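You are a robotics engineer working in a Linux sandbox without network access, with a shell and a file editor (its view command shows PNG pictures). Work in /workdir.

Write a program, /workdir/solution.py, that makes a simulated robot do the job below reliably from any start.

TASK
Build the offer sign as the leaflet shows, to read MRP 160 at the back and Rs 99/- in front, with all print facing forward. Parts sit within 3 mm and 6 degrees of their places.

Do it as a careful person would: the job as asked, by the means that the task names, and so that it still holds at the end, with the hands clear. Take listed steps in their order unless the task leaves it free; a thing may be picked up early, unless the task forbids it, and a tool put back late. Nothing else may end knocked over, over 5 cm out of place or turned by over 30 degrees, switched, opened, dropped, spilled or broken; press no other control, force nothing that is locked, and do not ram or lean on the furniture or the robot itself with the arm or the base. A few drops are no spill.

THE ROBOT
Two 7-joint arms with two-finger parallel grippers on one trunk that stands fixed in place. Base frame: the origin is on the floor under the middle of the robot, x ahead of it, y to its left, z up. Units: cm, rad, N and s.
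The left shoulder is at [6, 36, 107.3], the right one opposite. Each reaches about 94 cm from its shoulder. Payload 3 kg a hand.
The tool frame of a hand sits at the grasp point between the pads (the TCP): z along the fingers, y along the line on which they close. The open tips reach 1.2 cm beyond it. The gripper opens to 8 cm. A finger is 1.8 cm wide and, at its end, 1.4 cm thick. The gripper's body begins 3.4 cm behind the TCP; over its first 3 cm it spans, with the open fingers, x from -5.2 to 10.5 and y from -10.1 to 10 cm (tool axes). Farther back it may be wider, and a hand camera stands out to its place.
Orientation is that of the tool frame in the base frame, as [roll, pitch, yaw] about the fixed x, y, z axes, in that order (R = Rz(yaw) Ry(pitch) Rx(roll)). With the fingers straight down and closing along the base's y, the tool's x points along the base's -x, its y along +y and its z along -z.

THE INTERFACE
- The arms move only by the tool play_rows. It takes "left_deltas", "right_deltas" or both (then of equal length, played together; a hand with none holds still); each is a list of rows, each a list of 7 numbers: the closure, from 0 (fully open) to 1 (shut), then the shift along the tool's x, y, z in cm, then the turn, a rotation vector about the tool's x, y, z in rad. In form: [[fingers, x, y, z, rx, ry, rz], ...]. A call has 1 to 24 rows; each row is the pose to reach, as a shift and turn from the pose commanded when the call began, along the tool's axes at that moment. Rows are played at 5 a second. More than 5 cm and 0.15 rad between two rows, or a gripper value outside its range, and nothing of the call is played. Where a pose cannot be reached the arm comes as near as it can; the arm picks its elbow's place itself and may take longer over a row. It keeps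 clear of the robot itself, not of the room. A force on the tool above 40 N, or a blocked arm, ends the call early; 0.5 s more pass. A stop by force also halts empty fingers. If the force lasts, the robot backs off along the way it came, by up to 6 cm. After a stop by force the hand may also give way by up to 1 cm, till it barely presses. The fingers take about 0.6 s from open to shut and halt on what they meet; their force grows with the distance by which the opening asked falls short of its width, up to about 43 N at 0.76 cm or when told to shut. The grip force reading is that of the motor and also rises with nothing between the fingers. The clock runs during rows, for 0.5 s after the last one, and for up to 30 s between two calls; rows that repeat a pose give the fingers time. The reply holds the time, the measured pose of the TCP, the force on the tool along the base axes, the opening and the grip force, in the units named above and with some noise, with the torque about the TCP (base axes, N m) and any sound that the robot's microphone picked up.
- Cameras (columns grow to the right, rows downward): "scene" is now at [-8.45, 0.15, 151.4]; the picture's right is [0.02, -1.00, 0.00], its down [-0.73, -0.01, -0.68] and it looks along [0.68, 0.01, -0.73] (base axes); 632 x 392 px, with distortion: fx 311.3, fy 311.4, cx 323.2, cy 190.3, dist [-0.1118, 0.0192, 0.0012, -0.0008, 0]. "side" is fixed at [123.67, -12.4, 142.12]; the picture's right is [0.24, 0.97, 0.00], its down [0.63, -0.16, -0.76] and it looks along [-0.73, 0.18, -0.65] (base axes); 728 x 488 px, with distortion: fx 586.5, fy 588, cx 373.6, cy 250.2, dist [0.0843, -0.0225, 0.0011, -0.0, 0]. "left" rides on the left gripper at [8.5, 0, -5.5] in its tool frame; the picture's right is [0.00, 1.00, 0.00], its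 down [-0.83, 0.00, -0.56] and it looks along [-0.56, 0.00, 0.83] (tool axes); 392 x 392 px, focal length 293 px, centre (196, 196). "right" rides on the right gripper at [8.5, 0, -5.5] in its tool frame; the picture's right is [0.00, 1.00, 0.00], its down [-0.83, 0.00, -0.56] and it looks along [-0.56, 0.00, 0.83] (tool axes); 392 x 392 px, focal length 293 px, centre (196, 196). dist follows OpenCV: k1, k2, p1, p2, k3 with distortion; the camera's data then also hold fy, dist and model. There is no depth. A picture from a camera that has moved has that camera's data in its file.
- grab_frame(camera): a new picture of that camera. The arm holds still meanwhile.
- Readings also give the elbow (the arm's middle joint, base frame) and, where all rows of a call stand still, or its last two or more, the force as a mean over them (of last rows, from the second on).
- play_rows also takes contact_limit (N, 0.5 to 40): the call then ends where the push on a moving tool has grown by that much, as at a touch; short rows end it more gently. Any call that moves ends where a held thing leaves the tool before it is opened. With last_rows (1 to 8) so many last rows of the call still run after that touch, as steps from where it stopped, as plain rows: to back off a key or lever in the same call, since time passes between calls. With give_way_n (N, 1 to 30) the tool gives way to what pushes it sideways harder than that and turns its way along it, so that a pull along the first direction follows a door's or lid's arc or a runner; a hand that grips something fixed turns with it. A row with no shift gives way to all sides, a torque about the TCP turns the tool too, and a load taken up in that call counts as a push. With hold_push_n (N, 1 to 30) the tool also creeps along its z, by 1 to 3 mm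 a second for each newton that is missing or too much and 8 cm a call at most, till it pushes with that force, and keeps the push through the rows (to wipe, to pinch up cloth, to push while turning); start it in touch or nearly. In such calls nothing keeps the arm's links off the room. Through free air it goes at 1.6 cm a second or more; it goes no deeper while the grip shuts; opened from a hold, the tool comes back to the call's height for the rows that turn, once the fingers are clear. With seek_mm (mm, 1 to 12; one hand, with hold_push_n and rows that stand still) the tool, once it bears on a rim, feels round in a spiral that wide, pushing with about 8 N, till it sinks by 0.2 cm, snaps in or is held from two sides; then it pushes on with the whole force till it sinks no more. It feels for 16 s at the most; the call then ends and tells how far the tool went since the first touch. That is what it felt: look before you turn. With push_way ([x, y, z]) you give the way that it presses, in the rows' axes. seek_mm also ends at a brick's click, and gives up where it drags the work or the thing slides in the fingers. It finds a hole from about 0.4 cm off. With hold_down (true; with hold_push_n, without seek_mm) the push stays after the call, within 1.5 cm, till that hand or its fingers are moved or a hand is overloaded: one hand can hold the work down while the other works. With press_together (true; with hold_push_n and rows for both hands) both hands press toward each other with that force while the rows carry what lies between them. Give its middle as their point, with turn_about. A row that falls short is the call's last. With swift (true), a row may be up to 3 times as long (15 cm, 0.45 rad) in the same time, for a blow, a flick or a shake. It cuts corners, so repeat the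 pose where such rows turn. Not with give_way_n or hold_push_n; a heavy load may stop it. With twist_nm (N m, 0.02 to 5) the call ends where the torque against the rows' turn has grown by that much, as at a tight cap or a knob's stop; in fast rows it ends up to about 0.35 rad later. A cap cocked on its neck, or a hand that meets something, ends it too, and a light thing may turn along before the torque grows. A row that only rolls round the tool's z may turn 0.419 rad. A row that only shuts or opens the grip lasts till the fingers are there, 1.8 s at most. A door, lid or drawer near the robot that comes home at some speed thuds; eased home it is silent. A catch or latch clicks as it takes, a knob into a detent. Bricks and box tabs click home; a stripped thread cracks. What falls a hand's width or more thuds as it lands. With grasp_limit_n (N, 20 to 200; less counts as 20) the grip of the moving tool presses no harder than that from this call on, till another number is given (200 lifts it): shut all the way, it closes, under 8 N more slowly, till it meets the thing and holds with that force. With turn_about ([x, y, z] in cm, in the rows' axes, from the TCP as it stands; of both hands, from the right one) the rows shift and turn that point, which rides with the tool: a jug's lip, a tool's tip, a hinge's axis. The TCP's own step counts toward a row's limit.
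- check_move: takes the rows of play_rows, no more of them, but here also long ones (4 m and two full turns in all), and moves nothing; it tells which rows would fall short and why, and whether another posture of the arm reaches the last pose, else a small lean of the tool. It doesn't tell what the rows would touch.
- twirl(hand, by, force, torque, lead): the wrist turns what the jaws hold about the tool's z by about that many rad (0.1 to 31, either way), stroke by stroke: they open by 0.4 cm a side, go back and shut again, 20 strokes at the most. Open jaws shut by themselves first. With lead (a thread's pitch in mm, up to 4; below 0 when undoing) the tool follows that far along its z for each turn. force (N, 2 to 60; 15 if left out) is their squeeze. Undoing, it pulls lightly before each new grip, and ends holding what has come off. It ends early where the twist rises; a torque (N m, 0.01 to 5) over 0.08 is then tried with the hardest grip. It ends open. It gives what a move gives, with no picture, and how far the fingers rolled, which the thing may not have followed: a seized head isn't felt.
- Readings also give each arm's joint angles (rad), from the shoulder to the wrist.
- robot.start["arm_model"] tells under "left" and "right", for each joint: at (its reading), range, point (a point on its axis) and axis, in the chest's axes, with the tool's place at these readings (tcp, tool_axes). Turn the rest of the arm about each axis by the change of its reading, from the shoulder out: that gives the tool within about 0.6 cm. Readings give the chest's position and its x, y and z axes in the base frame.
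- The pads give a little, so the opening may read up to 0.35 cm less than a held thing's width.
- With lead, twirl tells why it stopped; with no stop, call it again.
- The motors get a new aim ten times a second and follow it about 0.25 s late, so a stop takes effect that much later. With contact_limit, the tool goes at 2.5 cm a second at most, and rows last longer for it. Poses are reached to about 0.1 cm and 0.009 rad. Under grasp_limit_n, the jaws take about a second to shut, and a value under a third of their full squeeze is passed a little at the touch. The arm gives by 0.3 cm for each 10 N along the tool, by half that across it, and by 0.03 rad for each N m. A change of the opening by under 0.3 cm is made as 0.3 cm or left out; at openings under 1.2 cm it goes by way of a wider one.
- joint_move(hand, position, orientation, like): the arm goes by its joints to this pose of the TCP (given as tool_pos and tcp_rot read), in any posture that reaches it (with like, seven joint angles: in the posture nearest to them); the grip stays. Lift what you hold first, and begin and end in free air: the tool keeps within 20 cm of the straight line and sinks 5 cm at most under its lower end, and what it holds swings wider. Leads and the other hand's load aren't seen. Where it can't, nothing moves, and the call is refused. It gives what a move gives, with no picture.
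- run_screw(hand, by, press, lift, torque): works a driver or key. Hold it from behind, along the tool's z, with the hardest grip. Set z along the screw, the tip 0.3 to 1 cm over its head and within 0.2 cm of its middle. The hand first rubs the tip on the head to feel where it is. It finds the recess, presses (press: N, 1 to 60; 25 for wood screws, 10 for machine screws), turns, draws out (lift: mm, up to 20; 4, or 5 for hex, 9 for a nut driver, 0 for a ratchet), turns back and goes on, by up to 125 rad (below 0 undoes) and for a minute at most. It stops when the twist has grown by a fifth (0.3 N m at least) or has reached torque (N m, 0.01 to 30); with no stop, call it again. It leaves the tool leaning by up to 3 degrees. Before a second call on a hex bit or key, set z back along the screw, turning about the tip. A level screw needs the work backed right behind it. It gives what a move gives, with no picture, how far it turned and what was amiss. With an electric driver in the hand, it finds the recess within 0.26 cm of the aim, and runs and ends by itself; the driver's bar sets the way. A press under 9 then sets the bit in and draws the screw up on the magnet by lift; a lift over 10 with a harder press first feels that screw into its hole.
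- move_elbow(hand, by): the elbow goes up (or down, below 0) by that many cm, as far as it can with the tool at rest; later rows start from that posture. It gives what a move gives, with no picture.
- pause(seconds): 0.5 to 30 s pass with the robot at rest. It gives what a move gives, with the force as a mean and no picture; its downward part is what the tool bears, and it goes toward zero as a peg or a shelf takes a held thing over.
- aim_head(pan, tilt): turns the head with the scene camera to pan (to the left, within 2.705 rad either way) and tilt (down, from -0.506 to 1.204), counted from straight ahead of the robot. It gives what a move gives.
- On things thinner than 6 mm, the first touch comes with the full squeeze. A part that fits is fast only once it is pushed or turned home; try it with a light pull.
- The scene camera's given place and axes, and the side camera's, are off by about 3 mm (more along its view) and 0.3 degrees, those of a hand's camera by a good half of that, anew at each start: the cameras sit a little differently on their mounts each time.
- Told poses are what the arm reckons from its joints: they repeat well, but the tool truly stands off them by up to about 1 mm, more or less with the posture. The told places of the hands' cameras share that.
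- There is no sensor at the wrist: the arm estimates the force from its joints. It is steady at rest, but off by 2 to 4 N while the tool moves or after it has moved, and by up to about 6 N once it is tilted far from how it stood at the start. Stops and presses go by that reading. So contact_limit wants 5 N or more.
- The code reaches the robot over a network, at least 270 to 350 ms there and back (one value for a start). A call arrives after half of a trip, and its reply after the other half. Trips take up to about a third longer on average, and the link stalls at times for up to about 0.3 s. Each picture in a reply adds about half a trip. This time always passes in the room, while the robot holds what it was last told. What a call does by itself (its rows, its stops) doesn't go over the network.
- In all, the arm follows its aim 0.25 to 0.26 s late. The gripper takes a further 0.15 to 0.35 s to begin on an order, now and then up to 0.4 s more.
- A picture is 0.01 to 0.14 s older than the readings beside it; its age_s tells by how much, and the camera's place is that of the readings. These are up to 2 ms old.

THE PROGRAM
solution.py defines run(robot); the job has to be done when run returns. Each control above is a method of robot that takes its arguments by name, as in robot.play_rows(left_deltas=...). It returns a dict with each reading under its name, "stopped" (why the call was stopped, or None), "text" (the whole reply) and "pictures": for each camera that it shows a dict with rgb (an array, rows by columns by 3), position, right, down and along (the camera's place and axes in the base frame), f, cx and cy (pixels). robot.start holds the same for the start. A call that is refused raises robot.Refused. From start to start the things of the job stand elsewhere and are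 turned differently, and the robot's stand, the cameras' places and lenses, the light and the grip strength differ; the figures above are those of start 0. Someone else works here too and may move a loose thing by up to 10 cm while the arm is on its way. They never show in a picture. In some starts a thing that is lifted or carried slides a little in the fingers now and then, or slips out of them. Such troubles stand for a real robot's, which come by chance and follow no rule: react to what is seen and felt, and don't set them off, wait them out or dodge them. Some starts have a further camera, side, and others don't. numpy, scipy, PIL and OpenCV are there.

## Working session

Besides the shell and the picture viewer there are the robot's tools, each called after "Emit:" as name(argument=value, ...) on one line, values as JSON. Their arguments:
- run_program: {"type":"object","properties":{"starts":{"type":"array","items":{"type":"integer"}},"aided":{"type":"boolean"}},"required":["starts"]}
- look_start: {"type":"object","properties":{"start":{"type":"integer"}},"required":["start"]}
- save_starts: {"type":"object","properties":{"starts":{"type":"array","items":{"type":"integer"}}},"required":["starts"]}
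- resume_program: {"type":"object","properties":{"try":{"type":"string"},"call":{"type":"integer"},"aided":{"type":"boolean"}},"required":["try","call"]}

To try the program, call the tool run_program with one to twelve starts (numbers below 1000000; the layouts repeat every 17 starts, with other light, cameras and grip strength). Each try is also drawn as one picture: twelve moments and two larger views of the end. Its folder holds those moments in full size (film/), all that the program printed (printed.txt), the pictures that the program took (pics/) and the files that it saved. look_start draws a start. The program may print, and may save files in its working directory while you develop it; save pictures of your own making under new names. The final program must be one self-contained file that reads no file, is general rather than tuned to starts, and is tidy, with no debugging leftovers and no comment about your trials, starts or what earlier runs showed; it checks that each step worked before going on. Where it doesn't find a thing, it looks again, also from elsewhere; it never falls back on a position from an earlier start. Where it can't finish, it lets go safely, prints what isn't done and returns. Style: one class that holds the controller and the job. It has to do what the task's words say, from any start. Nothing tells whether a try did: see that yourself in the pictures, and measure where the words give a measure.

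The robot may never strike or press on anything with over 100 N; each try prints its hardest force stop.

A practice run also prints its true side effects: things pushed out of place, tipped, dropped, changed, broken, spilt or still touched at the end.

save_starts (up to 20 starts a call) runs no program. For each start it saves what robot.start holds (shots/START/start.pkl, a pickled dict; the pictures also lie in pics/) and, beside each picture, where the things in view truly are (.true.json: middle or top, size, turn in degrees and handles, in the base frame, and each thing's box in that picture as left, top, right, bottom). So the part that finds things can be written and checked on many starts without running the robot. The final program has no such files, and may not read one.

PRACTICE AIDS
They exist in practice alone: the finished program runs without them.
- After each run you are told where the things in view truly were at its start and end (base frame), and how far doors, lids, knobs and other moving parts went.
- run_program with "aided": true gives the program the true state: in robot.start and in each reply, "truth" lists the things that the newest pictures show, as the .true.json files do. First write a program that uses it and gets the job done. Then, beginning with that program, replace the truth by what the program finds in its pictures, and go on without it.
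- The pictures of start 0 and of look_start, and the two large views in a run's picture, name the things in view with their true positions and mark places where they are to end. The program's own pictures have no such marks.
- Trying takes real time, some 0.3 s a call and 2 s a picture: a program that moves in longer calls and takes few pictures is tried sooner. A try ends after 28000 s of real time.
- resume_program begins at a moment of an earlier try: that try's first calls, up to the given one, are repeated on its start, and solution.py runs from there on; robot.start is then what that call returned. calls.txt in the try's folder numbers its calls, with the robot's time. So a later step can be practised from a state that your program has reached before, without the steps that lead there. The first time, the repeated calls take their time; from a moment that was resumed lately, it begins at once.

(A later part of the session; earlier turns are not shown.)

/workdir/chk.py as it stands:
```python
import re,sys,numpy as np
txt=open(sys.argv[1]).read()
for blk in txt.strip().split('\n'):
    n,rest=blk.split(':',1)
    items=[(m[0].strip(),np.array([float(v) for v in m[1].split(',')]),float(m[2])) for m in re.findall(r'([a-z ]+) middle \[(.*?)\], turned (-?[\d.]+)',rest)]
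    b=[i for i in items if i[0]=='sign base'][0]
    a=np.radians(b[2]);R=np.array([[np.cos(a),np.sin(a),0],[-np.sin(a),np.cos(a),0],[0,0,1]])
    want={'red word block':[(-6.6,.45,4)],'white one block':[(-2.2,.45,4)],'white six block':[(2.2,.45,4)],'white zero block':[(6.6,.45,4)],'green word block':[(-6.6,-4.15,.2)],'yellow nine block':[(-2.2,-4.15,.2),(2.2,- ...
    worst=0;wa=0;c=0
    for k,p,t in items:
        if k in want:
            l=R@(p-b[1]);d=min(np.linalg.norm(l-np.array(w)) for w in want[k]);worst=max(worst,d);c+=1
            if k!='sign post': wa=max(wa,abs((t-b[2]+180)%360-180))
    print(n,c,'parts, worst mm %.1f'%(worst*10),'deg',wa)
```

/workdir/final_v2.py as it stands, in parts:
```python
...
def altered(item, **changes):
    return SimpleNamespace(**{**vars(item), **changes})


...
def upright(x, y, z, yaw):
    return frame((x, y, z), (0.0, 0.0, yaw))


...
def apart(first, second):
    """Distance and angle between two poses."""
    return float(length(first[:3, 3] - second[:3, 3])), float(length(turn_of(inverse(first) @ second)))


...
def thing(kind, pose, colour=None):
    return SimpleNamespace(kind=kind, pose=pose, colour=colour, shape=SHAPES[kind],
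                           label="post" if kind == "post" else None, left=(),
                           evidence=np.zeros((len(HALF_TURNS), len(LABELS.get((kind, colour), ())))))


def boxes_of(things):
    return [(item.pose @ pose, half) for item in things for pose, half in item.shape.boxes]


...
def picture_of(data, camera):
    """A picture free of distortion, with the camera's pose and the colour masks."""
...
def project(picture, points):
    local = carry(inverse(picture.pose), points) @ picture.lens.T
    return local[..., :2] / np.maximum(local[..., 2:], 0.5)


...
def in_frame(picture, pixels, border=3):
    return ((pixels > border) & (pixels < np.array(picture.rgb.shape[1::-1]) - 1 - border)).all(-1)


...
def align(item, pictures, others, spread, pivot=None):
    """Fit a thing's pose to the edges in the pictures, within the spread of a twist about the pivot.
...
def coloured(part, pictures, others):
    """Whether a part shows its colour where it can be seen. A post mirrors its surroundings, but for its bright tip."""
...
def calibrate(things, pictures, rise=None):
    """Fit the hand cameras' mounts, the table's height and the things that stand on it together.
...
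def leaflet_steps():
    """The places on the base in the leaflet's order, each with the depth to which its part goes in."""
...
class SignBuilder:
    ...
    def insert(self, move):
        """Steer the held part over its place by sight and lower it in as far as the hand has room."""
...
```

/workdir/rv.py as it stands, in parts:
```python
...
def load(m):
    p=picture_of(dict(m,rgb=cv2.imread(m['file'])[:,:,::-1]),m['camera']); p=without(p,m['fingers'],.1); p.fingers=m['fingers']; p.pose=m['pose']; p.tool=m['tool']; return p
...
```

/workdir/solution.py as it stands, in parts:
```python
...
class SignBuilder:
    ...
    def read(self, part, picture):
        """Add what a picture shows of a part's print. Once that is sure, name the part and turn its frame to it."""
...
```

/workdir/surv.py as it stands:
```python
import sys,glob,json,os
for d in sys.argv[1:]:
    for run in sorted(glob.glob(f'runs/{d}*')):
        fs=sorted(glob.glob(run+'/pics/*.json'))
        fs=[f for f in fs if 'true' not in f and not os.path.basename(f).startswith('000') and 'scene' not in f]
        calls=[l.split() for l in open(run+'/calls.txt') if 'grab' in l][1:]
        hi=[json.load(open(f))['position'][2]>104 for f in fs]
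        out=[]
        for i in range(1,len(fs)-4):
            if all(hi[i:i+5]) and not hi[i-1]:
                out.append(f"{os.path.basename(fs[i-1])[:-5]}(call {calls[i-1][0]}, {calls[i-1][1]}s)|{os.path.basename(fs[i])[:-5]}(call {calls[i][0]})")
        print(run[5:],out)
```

Emit:
run_program(starts=[94,95,96,97,98,99,100,101,131,132,133,134])

```text
start 94: the program ran to its end; ended at 686 s after 373 calls; force stops 0; side effects: none; picture: runs/043_start94/film.png
truly, at the start (base frame, cm): sign base middle [52.8, 2.1, 76.9], turned 0.0 degrees; red word block middle [71.4, -2.1, 76.3], turned 44.0 degrees; white one block middle [31.7, -7.3, 76.3], turned -179.0 degrees; white six block middle [74.4, 26.0, 76.3], turned 6.0 degrees; white zero block middle [37.8, -13.8, 76.3], turned -148.0 degrees; green word block middle [58.2, -7.4, 76.3], turned -165.0 degrees; yellow nine block middle [66.5, -1.3, 76.3], turned 50.0 degrees; yellow nine block middle [29.2, -15.4, 76.3], turned -86.0 degrees; yellow stroke block middle [38.1, -9.2, 76.3], turned 22.0 degrees; sign post middle [60.4, 13.0, 79.3], turned -95.0 degrees; sign post middle [65.2, 12.6, 79.3], turned -95.0 degrees; sign header middle [41.4, 12.0, 77.1], turned 6.0 degrees; sign leaflet middle [49.2, 32.8, 87.3], turned 2.0 degrees; yellow five block middle [67.5, 3.5, 76.3], turned -2.0 degrees; post holder middle [62.8, 12.8, 75.5], turned 85.0 degrees; soap middle [87.0, -11.0, 75.3], turned 3.0 degrees
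truly, at the end (base frame, cm): sign base middle [52.8, 2.1, 76.9], turned 0.0 degrees; red word block middle [46.2, 2.6, 80.9], turned 0.0 degrees; white one block middle [50.6, 2.5, 80.9], turned 0.0 degrees; white six block middle [54.9, 2.6, 80.9], turned 0.0 degrees; white zero block middle [59.4, 2.6, 80.9], turned 0.0 degrees; green word block middle [46.1, -2.0, 77.1], turned 0.0 degrees; yellow nine block middle [55.0, -2.0, 77.1], turned 0.0 degrees; yellow nine block middle [50.6, -2.0, 77.1], turned 0.0 degrees; yellow stroke block middle [59.4, -2.0, 77.1], turned 0.0 degrees; sign post middle [59.8, 6.4, 81.5], turned 45.0 degrees; sign post middle [45.8, 6.4, 81.5], turned -118.0 degrees; sign header middle [52.8, 6.4, 87.6], turned 0.0 degrees; sign leaflet middle [49.2, 32.8, 87.3], turned 2.0 degrees
The sign is built.

start 95: the program ran to its end; ended at 805 s after 443 calls; force stops 0; side effects: none; picture: runs/043_start95/film.png
truly, at the start (base frame, cm): sign base middle [62.8, 2.1, 76.9], turned 0.0 degrees; red word block middle [87.6, 11.8, 76.3], turned -20.0 degrees; white one block middle [38.6, -11.6, 76.3], turned 124.0 degrees; white six block middle [75.3, -8.4, 76.3], turned 59.0 degrees; white zero block middle [55.9, -11.0, 76.3], turned 167.0 degrees; green word block middle [61.6, -7.2, 76.3], turned -139.0 degrees; yellow nine block middle [68.2, -7.3, 76.3], turned 119.0 degrees; yellow nine block middle [80.1, -10.8, 76.3], turned 149.0 degrees; yellow stroke block middle [77.2, -16.1, 76.3], turned 172.0 degrees; sign post middle [72.1, 18.1, 79.3], turned -114.0 degrees; sign post middle [76.5, 16.1, 79.3], turned -114.0 degrees; sign header middle [53.7, 16.0, 77.1], turned -15.0 degrees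; sign leaflet middle [68.3, 32.5, 87.3], turned -2.0 degrees; white eight block middle [48.2, -3.5, 76.3], turned -4.0 degrees; post holder middle [74.3, 17.1, 75.5], turned 66.0 degrees; yellow five block middle [77.5, 3.5, 76.3], turned -2.0 degrees
truly, at the end (base frame, cm): sign base middle [62.8, 2.1, 76.9], turned 0.0 degrees; red word block middle [56.1, 2.5, 80.9], turned 0.0 degrees; white one block middle [60.6, 2.6, 80.9], turned 0.0 degrees; white six block middle [65.0, 2.6, 80.9], turned 0.0 degrees; white zero block middle [69.4, 2.6, 80.9], turned 0.0 degrees; green word block middle [56.2, -2.0, 77.1], turned 0.0 degrees; yellow nine block middle [60.6, -2.0, 77.1], turned 0.0 degrees; yellow nine block middle [65.0, -2.0, 77.1], turned 0.0 degrees; yellow stroke block middle [69.4, -2.0, 77.1], turned -1.0 degrees; sign post middle [55.8, 6.4, 81.5], turned -1.0 degrees; sign post middle [69.8, 6.4, 81.5], turned 32.0 degrees; sign header middle [62.8, 6.4, 87.6], turned 0.0 degrees; sign leaflet middle [68.3, 32.5, 87.3], turned -2.0 degrees
Setback: the part slipped out of the fingers.
The sign is built.

start 96: the program ran to its end; ended at 715 s after 405 calls; force stops 0; side effects: none; picture: runs/043_start96/film.png
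truly, at the start (base frame, cm): sign base middle [57.8, 2.1, 76.9], turned 0.0 degrees; red word block middle [61.3, 18.4, 76.3], turned -82.0 degrees; white one block middle [42.5, 4.6, 76.3], turned 165.0 degrees; white six block middle [44.3, 0.1, 76.3], turned -172.0 degrees; white zero block middle [61.0, -8.7, 76.3], turned 75.0 degrees; green word block middle [56.6, 11.3, 76.3], turned 88.0 degrees; yellow nine block middle [47.6, 13.0, 76.3], turned -4.0 degrees; yellow nine block middle [45.5, -11.4, 76.3], turned -41.0 degrees; yellow stroke block middle [56.4, -7.7, 76.3], turned 175.0 degrees; sign post middle [77.1, 10.3, 79.3], turned -102.0 degrees; sign post middle [81.7, 9.2, 79.3], turned -102.0 degrees; sign header middle [36.6, 3.3, 77.1], turned -82.0 degrees; sign leaflet middle [54.2, 32.1, 87.3], turned 3.0 degrees; white eight block middle [43.2, -3.5, 76.3], turned -4.0 degrees
truly, at the end (base frame, cm): sign base middle [57.6, 2.0, 76.9], turned 0.0 degrees; red word block middle [51.1, 2.4, 80.9], turned 0.0 degrees; white one block middle [55.4, 2.5, 80.9], turned 0.0 degrees; white six block middle [59.8, 2.5, 80.9], turned 0.0 degrees; white zero block middle [64.2, 2.4, 80.9], turned 0.0 degrees; green word block middle [51.0, -2.1, 77.1], turned 0.0 degrees; yellow nine block middle [59.8, -2.1, 77.1], turned 0.0 degrees; yellow nine block middle [55.4, -2.1, 77.1], turned 0.0 degrees; yellow stroke block middle [64.2, -2.1, 77.1], turned 0.0 degrees; sign post middle [50.6, 6.2, 81.5], turned -157.0 degrees; sign post middle [64.6, 6.2, 81.5], turned 169.0 degrees; sign header middle [57.6, 6.3, 87.6], turned 0.0 degrees; sign leaflet middle [54.2, 32.1, 87.3], turned 3.0 degrees
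The sign is built.

start 97: the program ran to its end; ended at 551 s after 333 calls; force stops 0; side effects: none; picture: runs/043_start97/film.png
truly, at the start (base frame, cm): sign base middle [53.7, -7.5, 76.9], turned 103.0 degrees; red word block middle [65.1, -2.2, 76.3], turned 137.0 degrees; white one block middle [53.3, 7.0, 76.3], turned 75.0 degrees; white six block middle [69.4, -10.6, 76.3], turned 163.0 degrees; white zero block middle [31.5, -17.0, 76.3], turned 91.0 degrees; green word block middle [42.8, -0.2, 76.3], turned -78.0 degrees; yellow nine block middle [76.4, -4.7, 76.3], turned -50.0 degrees; yellow nine block middle [32.2, -12.6, 76.3], turned 154.0 degrees; yellow stroke block middle [74.6, -13.8, 76.3], turned 136.0 degrees; sign post middle [66.7, 13.3, 79.3], turned -88.0 degrees; sign post middle [71.5, 13.5, 79.3], turned -88.0 degrees; sign header middle [35.7, 10.0, 77.1], turned -109.0 degrees; sign leaflet middle [50.0, 33.4, 87.3], turned -4.0 degrees; post holder middle [69.1, 13.4, 75.5], turned 92.0 degrees; yellow five block middle [67.5, 3.5, 76.3], turned -2.0 degrees; white eight block middle [38.2, -3.5, 76.3], turned -4.0 degrees
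truly, at the end (base frame, cm): sign base middle [53.7, -7.5, 76.9], turned 103.0 degrees; red word block middle [54.7, -14.0, 80.9], turned 103.0 degrees; white one block middle [53.7, -9.8, 80.9], turned 103.0 degrees; white six block middle [52.7, -5.4, 80.9], turned 103.0 degrees; white zero block middle [51.7, -1.2, 80.9], turned 104.0 degrees; green word block middle [59.2, -12.9, 77.1], turned 103.0 degrees; yellow nine block middle [57.2, -4.4, 77.1], turned 103.0 degrees; yellow nine block middle [58.2, -8.6, 77.1], turned 103.0 degrees; yellow stroke block middle [56.1, -0.1, 77.1], turned 103.0 degrees; sign post middle [51.1, -15.3, 81.5], turned 135.0 degrees; sign post middle [47.9, -1.7, 81.5], turned -17.0 degrees; sign header middle [49.5, -8.4, 87.6], turned 103.0 degrees; sign leaflet middle [50.0, 33.4, 87.3], turned -4.0 degrees
The sign is built.

start 98: the program ran to its end; ended at 624 s after 366 calls; force stops 0; side effects: none; picture: runs/043_start98/film.png
truly, at the start (base frame, cm): sign base middle [51.5, 0.5, 76.9], turned -1.0 degrees; red word block middle [77.1, 9.4, 76.3], turned -91.0 degrees; white one block middle [73.1, 4.6, 76.3], turned 173.0 degrees; white six block middle [49.8, 9.9, 76.3], turned 178.0 degrees; white zero block middle [32.4, -5.0, 76.3], turned 34.0 degrees; green word block middle [49.8, -11.8, 76.3], turned 21.0 degrees; yellow nine block middle [76.7, 0.0, 76.3], turned -89.0 degrees; yellow nine block middle [44.0, -18.2, 76.3], turned -162.0 degrees; yellow stroke block middle [71.3, -1.0, 76.3], turned -42.0 degrees; sign post middle [65.7, 11.6, 79.3], turned -98.0 degrees; sign post middle [70.4, 11.0, 79.3], turned -98.0 degrees; sign header middle [41.8, 15.3, 77.1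], turned -1.0 degrees; sign leaflet middle [51.6, 32.2, 87.3], turned -12.0 degrees; yellow five block middle [67.5, 3.5, 76.3], turned -2.0 degrees; soap middle [87.0, -11.0, 75.3], turned 3.0 degrees; cistern block middle [87.0, -4.4, 75.3], turned -4.0 degrees
truly, at the end (base frame, cm): sign base middle [51.5, 0.5, 76.9], turned -1.0 degrees; red word block middle [44.9, 1.1, 80.9], turned -1.0 degrees; white one block middle [49.3, 1.0, 80.9], turned -1.0 degrees; white six block middle [53.7, 0.9, 80.9], turned -1.0 degrees; white zero block middle [58.1, 0.9, 80.9], turned -1.0 degrees; green word block middle [44.8, -3.5, 77.1], turned -1.0 degrees; yellow nine block middle [53.6, -3.6, 77.1], turned -1.0 degrees; yellow nine block middle [49.2, -3.6, 77.1], turned -1.0 degrees; yellow stroke block middle [58.0, -3.7, 77.1], turned -1.0 degrees; sign post middle [44.6, 4.9, 81.5], turned 149.0 degrees; sign post middle [58.6, 4.7, 81.5], turned 43.0 degrees; sign header middle [51.6, 4.8, 87.6], turned -1.0 degrees; sign leaflet middle [51.6, 32.2, 87.3], turned -12.0 degrees
The sign is built.

start 99: the program ran to its end; ended at 634 s after 371 calls; force stops 0; side effects: none; picture: runs/043_start99/film.png
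truly, at the start (base frame, cm): sign base middle [62.8, 7.1, 76.9], turned 0.0 degrees; red word block middle [82.1, -3.6, 76.3], turned -127.0 degrees; white one block middle [47.5, -7.6, 76.3], turned -36.0 degrees; white six block middle [69.0, -12.1, 76.3], turned -175.0 degrees; white zero block middle [68.0, -2.5, 76.3], turned -142.0 degrees; green word block middle [64.4, -9.7, 76.3], turned 125.0 degrees; yellow nine block middle [75.8, -4.4, 76.3], turned -69.0 degrees; yellow nine block middle [50.1, -2.7, 76.3], turned -153.0 degrees; yellow stroke block middle [86.8, 14.3, 76.3], turned -102.0 degrees; sign post middle [73.4, 18.6, 79.3], turned -64.0 degrees; sign post middle [77.7, 20.7, 79.3], turned -64.0 degrees; sign header middle [56.1, 21.7, 77.1], turned 8.0 degrees; sign leaflet middle [63.6, 39.4, 87.3], turned 0.0 degrees; white eight block middle [48.2, 1.5, 76.3], turned -4.0 degrees; post holder middle [75.6, 19.7, 75.5], turned 116.0 degrees; yellow five block middle [77.5, 8.5, 76.3], turned -2.0 degrees
truly, at the end (base frame, cm): sign base middle [62.7, 7.1, 76.9], turned 0.0 degrees; red word block middle [56.2, 7.5, 80.9], turned 0.0 degrees; white one block middle [60.6, 7.6, 80.9], turned 0.0 degrees; white six block middle [64.9, 7.5, 80.9], turned 0.0 degrees; white zero block middle [69.3, 7.6, 80.9], turned 0.0 degrees; green word block middle [56.1, 3.0, 77.1], turned 0.0 degrees; yellow nine block middle [60.5, 3.0, 77.1], turned 0.0 degrees; yellow nine block middle [64.9, 2.9, 77.1], turned 0.0 degrees; yellow stroke block middle [69.3, 2.9, 77.1], turned 0.0 degrees; sign post middle [55.8, 11.4, 81.5], turned 12.0 degrees; sign post middle [69.7, 11.3, 81.5], turned -1.0 degrees; sign header middle [62.8, 11.4,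 87.6], turned 0.0 degrees; sign leaflet middle [63.6, 39.4, 87.3], turned 0.0 degrees
The sign is built.

start 100: the program ran to its end; ended at 899 s after 501 calls; force stops 0; side effects: none; picture: runs/043_start100/film.png
truly, at the start (base frame, cm): sign base middle [63.5, 7.5, 76.9], turned 175.0 degrees; red word block middle [56.7, 19.3, 76.3], turned -13.0 degrees; white one block middle [49.8, 16.3, 76.3], turned -46.0 degrees; white six block middle [76.4, -2.4, 76.3], turned -8.0 degrees; white zero block middle [41.7, 24.9, 76.3], turned -46.0 degrees; green word block middle [48.5, 0.7, 76.3], turned 4.0 degrees; yellow nine block middle [76.1, 28.5, 76.3], turned -44.0 degrees; yellow nine block middle [42.5, 6.3, 76.3], turned -37.0 degrees; yellow stroke block middle [87.2, 18.7, 76.3], turned -171.0 degrees; sign post middle [71.7, 22.1, 79.3], turned -113.0 degrees; sign post middle [76.1, 20.2, 79.3], turned -113.0 degrees; sign header middle [57.0, 24.6, 77.1], turned -2.0 degrees; white eight block middle [48.2, 6.5, 76.3], turned -4.0 degrees; sign leaflet middle [60.1, 42.8, 87.3], turned 2.0 degrees; post holder middle [73.9, 21.1, 75.5], turned 67.0 degrees; yellow five block middle [77.5, 13.5, 76.3], turned -2.0 degrees
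truly, at the end (base frame, cm): sign base middle [63.5, 7.5, 76.9], turned 175.0 degrees; red word block middle [70.1, 6.5, 80.9], turned 175.0 degrees; white one block middle [65.7, 6.9, 80.9], turned 176.0 degrees; white six block middle [61.3, 7.2, 80.9], turned 175.0 degrees; white zero block middle [56.8, 7.5, 80.9], turned 176.0 degrees; green word block middle [70.4, 11.0, 77.1], turned 176.0 degrees; yellow nine block middle [61.6, 11.8, 77.1], turned 175.0 degrees; yellow nine block middle [66.0, 11.4, 77.1], turned 175.0 degrees; yellow stroke block middle [57.2, 12.2, 77.1], turned 175.0 degrees; sign post middle [56.2, 3.8, 81.5], turned 60.0 degrees; sign post middle [70.2, 2.7, 81.5], turned 15.0 degrees; sign header middle [63.2, 3.2, 87.6], turned 176.0 degrees; sign leaflet middle [60.1, 42.8, 87.3], turned 2.0 degrees
Setback: a part is not to be seen.
Setback: the white block 6 is not to be seen.
The sign is built.

start 101: the program ran to its end; ended at 686 s after 390 calls; force stops 0; side effects: none; picture: runs/043_start101/film.png
truly, at the start (base frame, cm): sign base middle [63.3, 2.7, 76.9], turned -4.0 degrees; red word block middle [78.5, -12.8, 76.3], turned 37.0 degrees; white one block middle [45.1, 8.8, 76.3], turned -49.0 degrees; white six block middle [74.6, 15.9, 76.3], turned -134.0 degrees; white zero block middle [40.8, -2.6, 76.3], turned 118.0 degrees; green word block middle [56.3, -7.0, 76.3], turned -179.0 degrees; yellow nine block middle [67.7, -15.8, 76.3], turned 134.0 degrees; yellow nine block middle [74.8, -7.8, 76.3], turned 4.0 degrees; yellow stroke block middle [64.8, -8.6, 76.3], turned -54.0 degrees; sign post middle [80.3, 12.0, 79.3], turned -64.0 degrees; sign post middle [84.6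, 14.1, 79.3], turned -64.0 degrees; sign header middle [49.1, 14.1, 77.1], turned -3.0 degrees; sign leaflet middle [62.7, 35.6, 87.3], turned -13.0 degrees; white eight block middle [48.2, -3.5, 76.3], turned -4.0 degrees
truly, at the end (base frame, cm): sign base middle [63.2, 2.7, 76.9], turned -4.0 degrees; red word block middle [56.6, 3.7, 80.9], turned -4.0 degrees; white one block middle [61.1, 3.3, 80.9], turned -4.0 degrees; white six block middle [65.4, 3.0, 80.9], turned -4.0 degrees; white zero block middle [69.8, 2.7, 80.9], turned -5.0 degrees; green word block middle [56.3, -0.9, 77.1], turned -5.0 degrees; yellow nine block middle [60.7, -1.2, 77.1], turned -4.0 degrees; yellow nine block middle [65.0, -1.5, 77.1], turned -4.0 degrees; yellow stroke block middle [69.4, -1.9, 77.1], turned -5.0 degrees; sign post middle [56.5, 7.6, 81.5], turned 24.0 degrees; sign post middle [70.5, 6.4, 81.5], turned 160.0 degrees; sign header middle [63.5, 7.0, 87.6], turned -5.0 degrees; sign leaflet middle [62.7, 35.6, 87.3], turned -13.0 degrees
The sign is built.

start 131: the program ran to its end; ended at 619 s after 346 calls; force stops 0; side effects: none; picture: runs/043_start131/film.png
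truly, at the start (base frame, cm): sign base middle [53.7, -7.5, 76.9], turned 103.0 degrees; red word block middle [65.1, -2.2, 76.3], turned 137.0 degrees; white one block middle [53.3, 7.0, 76.3], turned 75.0 degrees; white six block middle [69.4, -10.6, 76.3], turned 163.0 degrees; white zero block middle [31.5, -17.0, 76.3], turned 91.0 degrees; green word block middle [42.8, -0.2, 76.3], turned -78.0 degrees; yellow nine block middle [76.4, -4.7, 76.3], turned -50.0 degrees; yellow nine block middle [32.2, -12.6, 76.3], turned 154.0 degrees; yellow stroke block middle [74.6, -13.8, 76.3], turned 136.0 degrees; sign post middle [66.7, 13.3, 79.3], turned -88.0 degrees; sign post middle [71.5, 13.5, 79.3], turned -88.0 degrees; sign header middle [35.7, 10.0, 77.1], turned -109.0 degrees; sign leaflet middle [50.0, 33.4, 87.3], turned -4.0 degrees; post holder middle [69.1, 13.4, 75.5], turned 92.0 degrees; yellow five block middle [67.5, 3.5, 76.3], turned -2.0 degrees; white eight block middle [38.2, -3.5, 76.3], turned -4.0 degrees
truly, at the end (base frame, cm): sign base middle [53.5, -7.4, 76.9], turned 103.0 degrees; red word block middle [54.6, -13.9, 80.9], turned 103.0 degrees; white one block middle [53.5, -9.6, 80.9], turned 103.0 degrees; white six block middle [52.6, -5.4, 80.9], turned 103.0 degrees; white zero block middle [51.5, -1.1, 80.9], turned 103.0 degrees; green word block middle [59.0, -12.9, 77.1], turned 103.0 degrees; yellow nine block middle [57.0, -4.3, 77.1], turned 103.0 degrees; yellow nine block middle [58.0, -8.6, 77.1], turned 103.0 degrees; yellow stroke block middle [56.0, -0.1, 77.1], turned 103.0 degrees; sign post middle [50.9, -15.2, 81.5], turned 29.0 degrees; sign post middle [47.7, -1.6, 81.5], turned 164.0 degrees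; sign header middle [49.3, -8.4, 87.6], turned 103.0 degrees; sign leaflet middle [50.0, 33.4, 87.3], turned -4.0 degrees
The sign is built.

start 132: the program ran to its end; ended at 586 s after 353 calls; force stops 0; side effects: none; picture: runs/043_start132/film.png
truly, at the start (base frame, cm): sign base middle [51.5, 0.5, 76.9], turned -1.0 degrees; red word block middle [77.1, 9.4, 76.3], turned -91.0 degrees; white one block middle [73.1, 4.6, 76.3], turned 173.0 degrees; white six block middle [49.8, 9.9, 76.3], turned 178.0 degrees; white zero block middle [32.4, -5.0, 76.3], turned 34.0 degrees; green word block middle [49.8, -11.8, 76.3], turned 21.0 degrees; yellow nine block middle [76.7, 0.0, 76.3], turned -89.0 degrees; yellow nine block middle [44.0, -18.2, 76.3], turned -162.0 degrees; yellow stroke block middle [71.3, -1.0, 76.3], turned -42.0 degrees; sign post middle [65.7, 11.6, 79.3], turned -98.0 degrees; sign post middle [70.4, 11.0, 79.3], turned -98.0 degrees; sign header middle [41.8, 15.3, 77.1], turned -1.0 degrees; sign leaflet middle [51.6, 32.2, 87.3], turned -12.0 degrees; yellow five block middle [67.5, 3.5, 76.3], turned -2.0 degrees; soap middle [87.0, -11.0, 75.3], turned 3.0 degrees; white eight block middle [38.2, -3.5, 76.3], turned -4.0 degrees
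truly, at the end (base frame, cm): sign base middle [51.5, 0.5, 76.9], turned -1.0 degrees; red word block middle [45.0, 1.0, 80.9], turned -1.0 degrees; white one block middle [49.3, 1.0, 80.9], turned -1.0 degrees; white six block middle [53.7, 0.9, 80.9], turned -1.0 degrees; white zero block middle [58.1, 0.8, 80.9], turned -1.0 degrees; green word block middle [44.8, -3.5, 77.1], turned -1.0 degrees; yellow nine block middle [53.6, -3.7, 77.1], turned -1.0 degrees; yellow nine block middle [49.2, -3.6, 77.1], turned -1.0 degrees; yellow stroke block middle [58.0, -3.7, 77.1], turned -1.0 degrees; sign post middle [44.5, 4.9, 81.5], turned -164.0 degrees; sign post middle [58.6, 4.6, 81.5], turned -135.0 degrees; sign header middle [51.5, 4.8, 87.6], turned -1.0 degrees; sign leaflet middle [51.6, 32.2, 87.3], turned -12.0 degrees
The sign is built.

start 133: the program ran to its end; ended at 668 s after 379 calls; force stops 0; side effects: none; picture: runs/043_start133/film.png
truly, at the start (base frame, cm): sign base middle [62.8, 7.1, 76.9], turned 0.0 degrees; red word block middle [82.1, -3.5, 76.3], turned -127.0 degrees; white one block middle [47.5, -7.6, 76.3], turned -36.0 degrees; white six block middle [69.0, -12.1, 76.3], turned -175.0 degrees; white zero block middle [68.0, -2.5, 76.3], turned -142.0 degrees; green word block middle [64.4, -9.7, 76.3], turned 125.0 degrees; yellow nine block middle [75.8, -4.3, 76.3], turned -69.0 degrees; yellow nine block middle [50.1, -2.7, 76.3], turned -153.0 degrees; yellow stroke block middle [86.8, 14.3, 76.3], turned -102.0 degrees; sign post middle [73.4, 18.6, 79.3], turned -64.0 degrees; sign post middle [77.7, 20.7, 79.3], turned -64.0 degrees; sign header middle [56.0, 21.8, 77.1], turned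 8.0 degrees; sign leaflet middle [63.6, 39.4, 87.3], turned 0.0 degrees; white eight block middle [48.2, 1.5, 76.3], turned -4.0 degrees; post holder middle [75.6, 19.7, 75.5], turned 116.0 degrees; yellow five block middle [77.5, 8.5, 76.3], turned -2.0 degrees
truly, at the end (base frame, cm): sign base middle [62.7, 6.9, 76.9], turned -1.0 degrees; red word block middle [56.2, 7.5, 80.9], turned -1.0 degrees; white one block middle [60.5, 7.4, 80.9], turned 0.0 degrees; white six block middle [65.0, 7.4, 80.9], turned -1.0 degrees; white zero block middle [69.3, 7.4, 80.9], turned -1.0 degrees; green word block middle [56.1, 2.9, 77.1], turned -1.0 degrees; yellow nine block middle [60.5, 2.8, 77.1], turned -1.0 degrees; yellow nine block middle [64.8, 2.8, 77.1], turned -1.0 degrees; yellow stroke block middle [69.3, 2.8, 77.1], turned -1.0 degrees; sign post middle [55.8, 11.3, 81.5], turned 31.0 degrees; sign post middle [69.8, 11.1, 81.6], turned 57.0 degrees; sign header middle [62.9, 11.3, 87.6], turned -1.0 degrees; sign leaflet middle [63.6, 39.4, 87.3], turned 0.0 degrees
The sign is built.

start 134: the program ran to its end; ended at 1203 s after 660 calls; force stops 0; side effects: none; picture: runs/043_start134/film.png
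truly, at the start (base frame, cm): sign base middle [63.5, 7.5, 76.9], turned 175.0 degrees; red word block middle [56.7, 19.3, 76.3], turned -13.0 degrees; white one block middle [49.8, 16.3, 76.3], turned -46.0 degrees; white six block middle [76.4, -2.4, 76.3], turned -8.0 degrees; white zero block middle [41.7, 24.9, 76.3], turned -46.0 degrees; green word block middle [48.5, 0.7, 76.3], turned 4.0 degrees; yellow nine block middle [76.1, 28.5, 76.3], turned -44.0 degrees; yellow nine block middle [42.5, 6.3, 76.3], turned -37.0 degrees; yellow stroke block middle [87.2, 18.7, 76.3], turned -171.0 degrees; sign post middle [71.7, 22.1, 79.3], turned -113.0 degrees; sign post middle [76.1, 20.2, 79.3], turned -113.0 degrees; sign header middle [57.0, 24.6, 77.1], turned -2.0 degrees; sign leaflet middle [60.1, 42.8, 87.3], turned 2.0 degrees; white eight block middle [48.2, 6.5, 76.3], turned -4.0 degrees; yellow five block middle [77.5, 13.5, 76.3], turned -2.0 degrees; soap middle [97.0, -1.0, 75.3], turned 3.0 degrees
truly, at the end (base frame, cm): sign base middle [63.5, 7.5, 76.9], turned 175.0 degrees; red word block middle [70.0, 6.5, 80.9], turned 175.0 degrees; white one block middle [65.7, 6.9, 80.9], turned 175.0 degrees; white six block middle [61.3, 7.2, 80.9], turned 176.0 degrees; white zero block middle [56.8, 7.6, 80.9], turned 175.0 degrees; green word block middle [70.4, 11.0, 77.1], turned 175.0 degrees; yellow nine block middle [61.6, 11.8, 77.1], turned 175.0 degrees; yellow nine block middle [66.0, 11.5, 77.1], turned 175.0 degrees; yellow stroke block middle [57.2, 12.1, 77.1], turned 176.0 degrees; sign post middle [56.2, 3.8, 81.5], turned 28.0 degrees; sign post middle [70.1, 2.7, 81.5], turned 13.0 degrees; sign header middle [63.2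, 3.2, 87.6], turned 175.0 degrees; sign leaflet middle [60.1, 42.8, 87.3], turned 2.0 degrees
Setback: the part slipped out of the fingers.
Setback: the part slipped out of the fingers.
The sign is built.
```

```bash
cd /workdir && cat > ends43.txt <<'EOF'
94: sign base middle [52.8, 2.1, 76.9], turned 0.0 degrees; red word block middle [46.2, 2.6, 80.9], turned 0.0 degrees; white one block middle [50.6, 2.5, 80.9], turned 0.0 degrees; white six block middle [54.9, 2.6, 80.9], turned 0.0 degrees; white zero block middle [59.4, 2.6, 80.9], turned 0.0 degrees; green word block middle [46.1, -2.0, 77.1], turned 0.0 degrees; yellow nine block middle [55.0, -2.0, 77.1], turned 0.0 degrees; yellow nine block middle [50.6, -2.0, 77.1], turned 0.0 degrees; yellow stroke block middle [59.4, -2.0, 77.1], turned 0.0 degrees; sign post middle [59.8, 6.4, 81.5], turned 45.0 degrees; sign post middle [45.8, 6.4, 81.5], turned -118.0 degrees; sign header middle [52.8, 6.4, 87.6], turned 0.0 degrees
95: sign base middle [62.8, 2.1, 76.9], turned 0.0 degrees; red word block middle [56.1, 2.5, 80.9], turned 0.0 degrees; white one block middle [60.6, 2.6, 80.9], turned 0.0 degrees; white six block middle [65.0, 2.6, 80.9], turned 0.0 degrees; white zero block middle [69.4, 2.6, 80.9], turned 0.0 degrees; green word block middle [56.2, -2.0, 77.1], turned 0.0 degrees; yellow nine block middle [60.6, -2.0, 77.1], turned 0.0 degrees; yellow nine block middle [65.0, -2.0, 77.1], turned 0.0 degrees; yellow stroke block middle [69.4, -2.0, 77.1], turned -1.0 degrees; sign post middle [55.8, 6.4, 81.5], turned -1.0 degrees; sign post middle [69.8, 6.4, 81.5], turned 32.0 degrees; sign header middle [62.8, 6.4, 87.6], turned 0.0 degrees
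96: sign base middle [57.6, 2.0, 76.9], turned 0.0 degrees; red word block middle [51.1, 2.4, 80.9], turned 0.0 degrees; white one block middle [55.4, 2.5, 80.9], turned 0.0 degrees; white six block middle [59.8, 2.5, 80.9], turned 0.0 degrees; white zero block middle [64.2, 2.4, 80.9], turned 0.0 degrees; green word block middle [51.0, -2.1, 77.1], turned 0.0 degrees; yellow nine block middle [59.8, -2.1, 77.1], turned 0.0 degrees; yellow nine block middle [55.4, -2.1, 77.1], turned 0.0 degrees; yellow stroke block middle [64.2, -2.1, 77.1], turned 0.0 degrees; sign post middle [50.6, 6.2, 81.5], turned -157.0 degrees; sign post middle [64.6, 6.2, 81.5], turned 169.0 degrees; sign header middle [57.6, 6.3, 87.6], turned 0.0 degrees
97: sign base middle [53.7, -7.5, 76.9], turned 103.0 degrees; red word block middle [54.7, -14.0, 80.9], turned 103.0 degrees; white one block middle [53.7, -9.8, 80.9], turned 103.0 degrees; white six block middle [52.7, -5.4, 80.9], turned 103.0 degrees; white zero block middle [51.7, -1.2, 80.9], turned 104.0 degrees; green word block middle [59.2, -12.9, 77.1], turned 103.0 degrees; yellow nine block middle [57.2, -4.4, 77.1], turned 103.0 degrees; yellow nine block middle [58.2, -8.6, 77.1], turned 103.0 degrees; yellow stroke block middle [56.1, -0.1, 77.1], turned 103.0 degrees; sign post middle [51.1, -15.3, 81.5], turned 135.0 degrees; sign post middle [47.9, -1.7, 81.5], turned -17.0 degrees; sign header middle [49.5, -8.4, 87.6], turned 103.0 degrees
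98: sign base middle [51.5, 0.5, 76.9], turned -1.0 degrees; red word block middle [44.9, 1.1, 80.9], turned -1.0 degrees; white one block middle [49.3, 1.0, 80.9], turned -1.0 degrees; white six block middle [53.7, 0.9, 80.9], turned -1.0 degrees; white zero block middle [58.1, 0.9, 80.9], turned -1.0 degrees; green word block middle [44.8, -3.5, 77.1], turned -1.0 degrees; yellow nine block middle [53.6, -3.6, 77.1], turned -1.0 degrees; yellow nine block middle [49.2, -3.6, 77.1], turned -1.0 degrees; yellow stroke block middle [58.0, -3.7, 77.1], turned -1.0 degrees; sign post middle [44.6, 4.9, 81.5], turned 149.0 degrees; sign post middle [58.6, 4.7, 81.5], turned 43.0 degrees; sign header middle [51.6, 4.8, 87.6], turned -1.0 degrees
99: sign base middle [62.7, 7.1, 76.9], turned 0.0 degrees; red word block middle [56.2, 7.5, 80.9], turned 0.0 degrees; white one block middle [60.6, 7.6, 80.9], turned 0.0 degrees; white six block middle [64.9, 7.5, 80.9], turned 0.0 degrees; white zero block middle [69.3, 7.6, 80.9], turned 0.0 degrees; green word block middle [56.1, 3.0, 77.1], turned 0.0 degrees; yellow nine block middle [60.5, 3.0, 77.1], turned 0.0 degrees; yellow nine block middle [64.9, 2.9, 77.1], turned 0.0 degrees; yellow stroke block middle [69.3, 2.9, 77.1], turned 0.0 degrees; sign post middle [55.8, 11.4, 81.5], turned 12.0 degrees; sign post middle [69.7, 11.3, 81.5], turned -1.0 degrees; sign header middle [62.8, 11.4, 87.6], turned 0.0 degrees
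100: sign base middle [63.5, 7.5, 76.9], turned 175.0 degrees; red word block middle [70.1, 6.5, 80.9], turned 175.0 degrees; white one block middle [65.7, 6.9, 80.9], turned 176.0 degrees; white six block middle [61.3, 7.2, 80.9], turned 175.0 degrees; white zero block middle [56.8, 7.5, 80.9], turned 176.0 degrees; green word block middle [70.4, 11.0, 77.1], turned 176.0 degrees; yellow nine block middle [61.6, 11.8, 77.1], turned 175.0 degrees; yellow nine block middle [66.0, 11.4, 77.1], turned 175.0 degrees; yellow stroke block middle [57.2, 12.2, 77.1], turned 175.0 degrees; sign post middle [56.2, 3.8, 81.5], turned 60.0 degrees; sign post middle [70.2, 2.7, 81.5], turned 15.0 degrees; sign header middle [63.2, 3.2, 87.6], turned 176.0 degrees
101: sign base middle [63.2, 2.7, 76.9], turned -4.0 degrees; red word block middle [56.6, 3.7, 80.9], turned -4.0 degrees; white one block middle [61.1, 3.3, 80.9], turned -4.0 degrees; white six block middle [65.4, 3.0, 80.9], turned -4.0 degrees; white zero block middle [69.8, 2.7, 80.9], turned -5.0 degrees; green word block middle [56.3, -0.9, 77.1], turned -5.0 degrees; yellow nine block middle [60.7, -1.2, 77.1], turned -4.0 degrees; yellow nine block middle [65.0, -1.5, 77.1], turned -4.0 degrees; yellow stroke block middle [69.4, -1.9, 77.1], turned -5.0 degrees; sign post middle [56.5, 7.6, 81.5], turned 24.0 degrees; sign post middle [70.5, 6.4, 81.5], turned 160.0 degrees; sign header middle [63.5, 7.0, 87.6], turned -5.0 degrees
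131: sign base middle [53.5, -7.4, 76.9], turned 103.0 degrees; red word block middle [54.6, -13.9, 80.9], turned 103.0 degrees; white one block middle [53.5, -9.6, 80.9], turned 103.0 degrees; white six block middle [52.6, -5.4, 80.9], turned 103.0 degrees; white zero block middle [51.5, -1.1, 80.9], turned 103.0 degrees; green word block middle [59.0, -12.9, 77.1], turned 103.0 degrees; yellow nine block middle [57.0, -4.3, 77.1], turned 103.0 degrees; yellow nine block middle [58.0, -8.6, 77.1], turned 103.0 degrees; yellow stroke block middle [56.0, -0.1, 77.1], turned 103.0 degrees; sign post middle [50.9, -15.2, 81.5], turned 29.0 degrees; sign post middle [47.7, -1.6, 81.5], turned 164.0 degrees; sign header middle [49.3, -8.4, 87.6], turned 103.0 degrees
132: sign base middle [51.5, 0.5, 76.9], turned -1.0 degrees; red word block middle [45.0, 1.0, 80.9], turned -1.0 degrees; white one block middle [49.3, 1.0, 80.9], turned -1.0 degrees; white six block middle [53.7, 0.9, 80.9], turned -1.0 degrees; white zero block middle [58.1, 0.8, 80.9], turned -1.0 degrees; green word block middle [44.8, -3.5, 77.1], turned -1.0 degrees; yellow nine block middle [53.6, -3.7, 77.1], turned -1.0 degrees; yellow nine block middle [49.2, -3.6, 77.1], turned -1.0 degrees; yellow stroke block middle [58.0, -3.7, 77.1], turned -1.0 degrees; sign post middle [44.5, 4.9, 81.5], turned -164.0 degrees; sign post middle [58.6, 4.6, 81.5], turned -135.0 degrees; sign header middle [51.5, 4.8, 87.6], turned -1.0 degrees
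133: sign base middle [62.7, 6.9, 76.9], turned -1.0 degrees; red word block middle [56.2, 7.5, 80.9], turned -1.0 degrees; white one block middle [60.5, 7.4, 80.9], turned 0.0 degrees; white six block middle [65.0, 7.4, 80.9], turned -1.0 degrees; white zero block middle [69.3, 7.4, 80.9], turned -1.0 degrees; green word block middle [56.1, 2.9, 77.1], turned -1.0 degrees; yellow nine block middle [60.5, 2.8, 77.1], turned -1.0 degrees; yellow nine block middle [64.8, 2.8, 77.1], turned -1.0 degrees; yellow stroke block middle [69.3, 2.8, 77.1], turned -1.0 degrees; sign post middle [55.8, 11.3, 81.5], turned 31.0 degrees; sign post middle [69.8, 11.1, 81.6], turned 57.0 degrees; sign header middle [62.9, 11.3, 87.6], turned -1.0 degrees
134: sign base middle [63.5, 7.5, 76.9], turned 175.0 degrees; red word block middle [70.0, 6.5, 80.9], turned 175.0 degrees; white one block middle [65.7, 6.9, 80.9], turned 175.0 degrees; white six block middle [61.3, 7.2, 80.9], turned 176.0 degrees; white zero block middle [56.8, 7.6, 80.9], turned 175.0 degrees; green word block middle [70.4, 11.0, 77.1], turned 175.0 degrees; yellow nine block middle [61.6, 11.8, 77.1], turned 175.0 degrees; yellow nine block middle [66.0, 11.5, 77.1], turned 175.0 degrees; yellow stroke block middle [57.2, 12.1, 77.1], turned 176.0 degrees; sign post middle [56.2, 3.8, 81.5], turned 28.0 degrees; sign post middle [70.1, 2.7, 81.5], turned 13.0 degrees; sign header middle [63.2, 3.2, 87.6], turned 175.0 degrees
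EOF
python chk.py ends43.txt | tr '\n' ';'; echo; python surv.py 043_start100
cat > /tmp/crop.py <<'EOF'
import sys,glob,json,os,cv2,numpy as np
sys.path.insert(0,'/workdir')
import final_v2 as S
fs=[f for f in sorted(glob.glob('runs/043_start100/pics/*.json')) if 'true' not in f and not os.path.basename(f).startswith('000') and 'scene' not in f]
ims=[]
for f in fs[:75]:
    d=json.load(open(f)); 
    if d['position'][2]<104: continue
    d['rgb']=cv2.imread(f[:-5]+'.png')[...,::-1]; p=S.picture_of(d,'left')
    px=S.project(p,np.array([[76.4,-2.4,76.3]]))[0]
    if not S.in_frame(p,px,10): continue
    a=cv2.getRectSubPix(p.rgb,(70,70),tuple(map(float,px)))[...,::-1]; m=cv2.getRectSubPix(p.masks['white'],(70,70),tuple(map(float,px)))
    im=cv2.resize(np.vstack([a,np.dstack([m*255]*3)]).astype(np.uint8),(105,210)); cv2.putText(im,os.path.basename(f)[:5],(2,12),0,0.45,(0,255,255),1); ims.append(im)
c=11
while len(ims)%c: ims.append(np.zeros((210,105,3),np.uint8))
cv2.imwrite('/tmp/m.png',np.vstack([np.hstack(ims[i:i+c]) for i in range(0,len(ims),c)]))
EOF
python /tmp/crop.py
```

```text
94 11 parts, worst mm 1.1 deg 0;95 11 parts, worst mm 1.1 deg 1.0;96 11 parts, worst mm 1.1 deg 0;97 11 parts, worst mm 1.6 deg 1.0;98 11 parts, worst mm 0.9 deg 0;99 11 parts, worst mm 1.1 deg 0;100 11 parts, worst mm 1.5 deg 1.0;101 11 parts, worst mm 1.7 deg 1.0;131 11 parts, worst mm 1.1 deg 0;132 11 parts, worst mm 1.1 deg 0;133 11 parts, worst mm 2.0 deg 1.0;134 11 parts, worst mm 1.4 deg 1.0;
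043_start100 ['418_left(call 373, 657.6s)|423_left(call 378)', '502_left(call 453, 809.0s)|506_left(call 457)']
```

View /tmp/m.png

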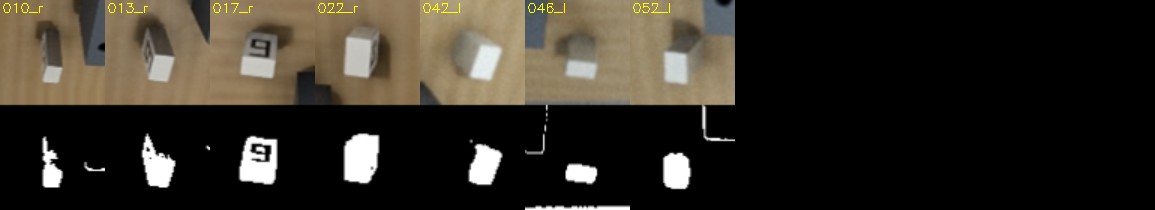

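```bash
cd /workdir && cat > /tmp/fin.py <<'EOF'
import sys,glob,json,os,cv2,numpy as np
sys.path.insert(0,'/workdir')
import final_v2 as S
fs=[f for f in sorted(glob.glob('runs/043_start100/pics/*.json')) if 'true' not in f and int(os.path.basename(f)[:3])>=423]
print([(os.path.basename(f)[:5], round(json.load(open(f))['position'][2])) for f in fs])
ims=[];pics=[]
for f in fs:
    d=json.load(open(f)); d['rgb']=cv2.imread(f[:-5]+'.png')[...,::-1]; p=S.picture_of(d,'left' if 'left' in f else 'right'); pics.append(p)
    px=S.project(p,np.array([[61.3,7.2,81.9]]))[0]
    if not S.in_frame(p,px,10) or len(ims)>=22: continue
    a=cv2.getRectSubPix(p.rgb,(90,90),tuple(map(float,px)))[...,::-1]
    im=cv2.resize(a.astype(np.uint8),(108,108)); cv2.putText(im,os.path.basename(f)[:5],(2,12),0,0.45,(0,255,255),1); ims.append(im)
c=11
while len(ims)%c: ims.append(np.zeros((108,108,3),np.uint8))
cv2.imwrite('/tmp/m.png',np.vstack([np.hstack(ims[i:i+c]) for i in range(0,len(ims),c)]))
base=S.thing('base',S.upright(63.5,7.5,76.9,np.radians(175.4)))
for k in range(0,33,11):
    ps=pics[k:k+11]
    things=[base]+[S.thing(s.kind,base.pose@s.pose,s.colour) for s in S.leaflet_steps()]
    S.calibrate(things[:1],ps,0.0)
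    things=[base]+[S.thing(s.kind,base.pose@s.pose,s.colour) for s in S.leaflet_steps()]
    out=[]
    for t in things[1:]:
        others=S.boxes_of(o for o in things if o is not t); seen=S.altered(t)
        q=S.align(seen,ps,others,(0.08,0.08,0.4,0.015,0.015,0.015))
        out.append('%.2f%s%.1f'%(q,'+' if S.coloured(seen,ps,others) else '-',S.apart(seen.pose,t.pose)[0]))
    print(out)
EOF
python /tmp/fin.py
```

```text
[('423_l', 109), ('426_l', 109), ('428_l', 109), ('434_l', 109), ('438_l', 109), ('443_r', 107), ('445_r', 107), ('448_r', 107), ('453_r', 107), ('456_r', 107), ('460_r', 107), ('464_r', 107), ('466_r', 107), ('470_r', 107), ('475_r', 107), ('477_r', 107), ('480_r', 107), ('485_l', 109), ('488_l', 109), ('490_l', 109), ('494_l', 109), ('498_l', 109), ('502_l', 92), ('506_l', 114), ('510_l', 114), ('512_l', 114), ('515_l', 114), ('520_l', 114), ('525_r', 112), ('528_r', 112), ('531_r', 112), ('534_r', 112), ('537_r', 112), ('541_r', 112), ('548_r', 92)]
['0.83+0.1', '0.94+0.2', '0.85+0.2', '0.76-0.1', '0.78+0.1', '0.86+0.1', '0.77+0.1', '0.62+0.1', '0.70-0.0', '0.46-0.0', '0.77+0.1']
['0.76+0.1', '0.92-0.1', '0.82-0.1', '0.68+0.1', '0.84+0.2', '0.81+0.1', '0.77+0.1', '0.70+0.0', '0.60-0.0', '0.60-0.1', '0.77+0.1']
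['0.78+0.1', '0.83+0.0', '0.93+0.1', '0.84+0.0', '0.70+0.6', '0.73+0.1', '0.78+0.1', '0.75+0.0', '0.72-0.0', '0.75-0.0', '0.78+0.1']
```

View /tmp/m.png

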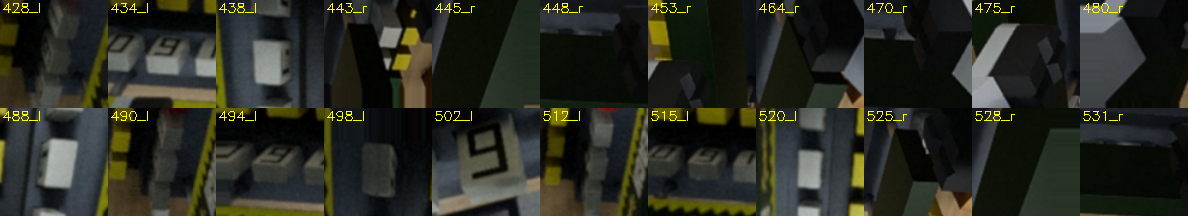

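```bash
cd /workdir && cmp solution.py final_v2.py && cmp solution.py runs/043_start134/solution.py && echo "solution.py = tested version"; python -c "import ast;ast.parse(open('solution.py').read())" && grep -c "^class " solution.py; cat runs/037_*/printed.txt runs/043_*/printed.txt | sort | uniq -c; grep -l slipped runs/037_*/printed.txt runs/043_*/printed.txt | wc -l
python - <<'EOF'
import cv2,glob,numpy as np
ims=[]
for s in (95,101,133):
    f=sorted(glob.glob(f'runs/043_start{s}/pics/*_right.png'))[-4]
    ims.append(cv2.rotate(cv2.imread(f),cv2.ROTATE_180) if False else cv2.imread(f))
cv2.imwrite('/tmp/m.png',np.hstack(ims))
EOF
```

```text
solution.py = tested version
1
      1 Setback: a part is not to be seen.
      3 Setback: the base is not where it should be.
      1 Setback: the fingers missed the yellow block.
      1 Setback: the header is not where it should be.
      8 Setback: the part slipped out of the fingers.
      1 Setback: the white block 6 is not to be seen.
     24 The sign is built.
5
```

View /tmp/m.png

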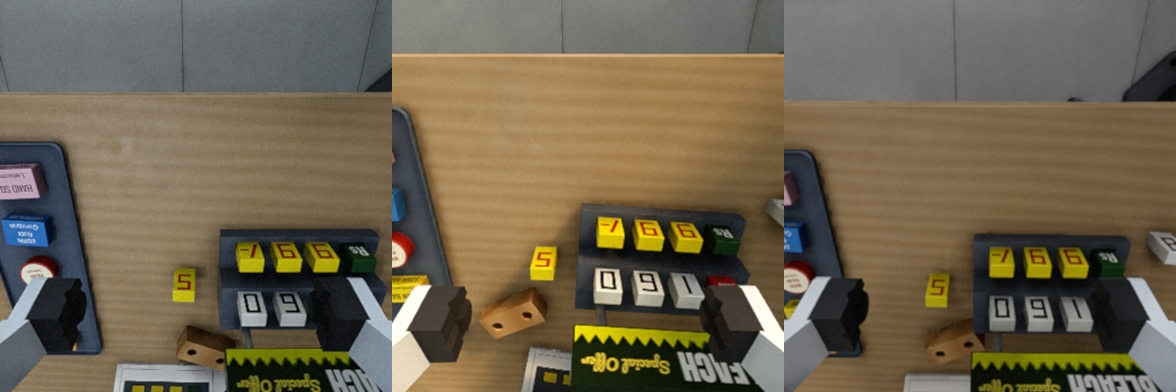

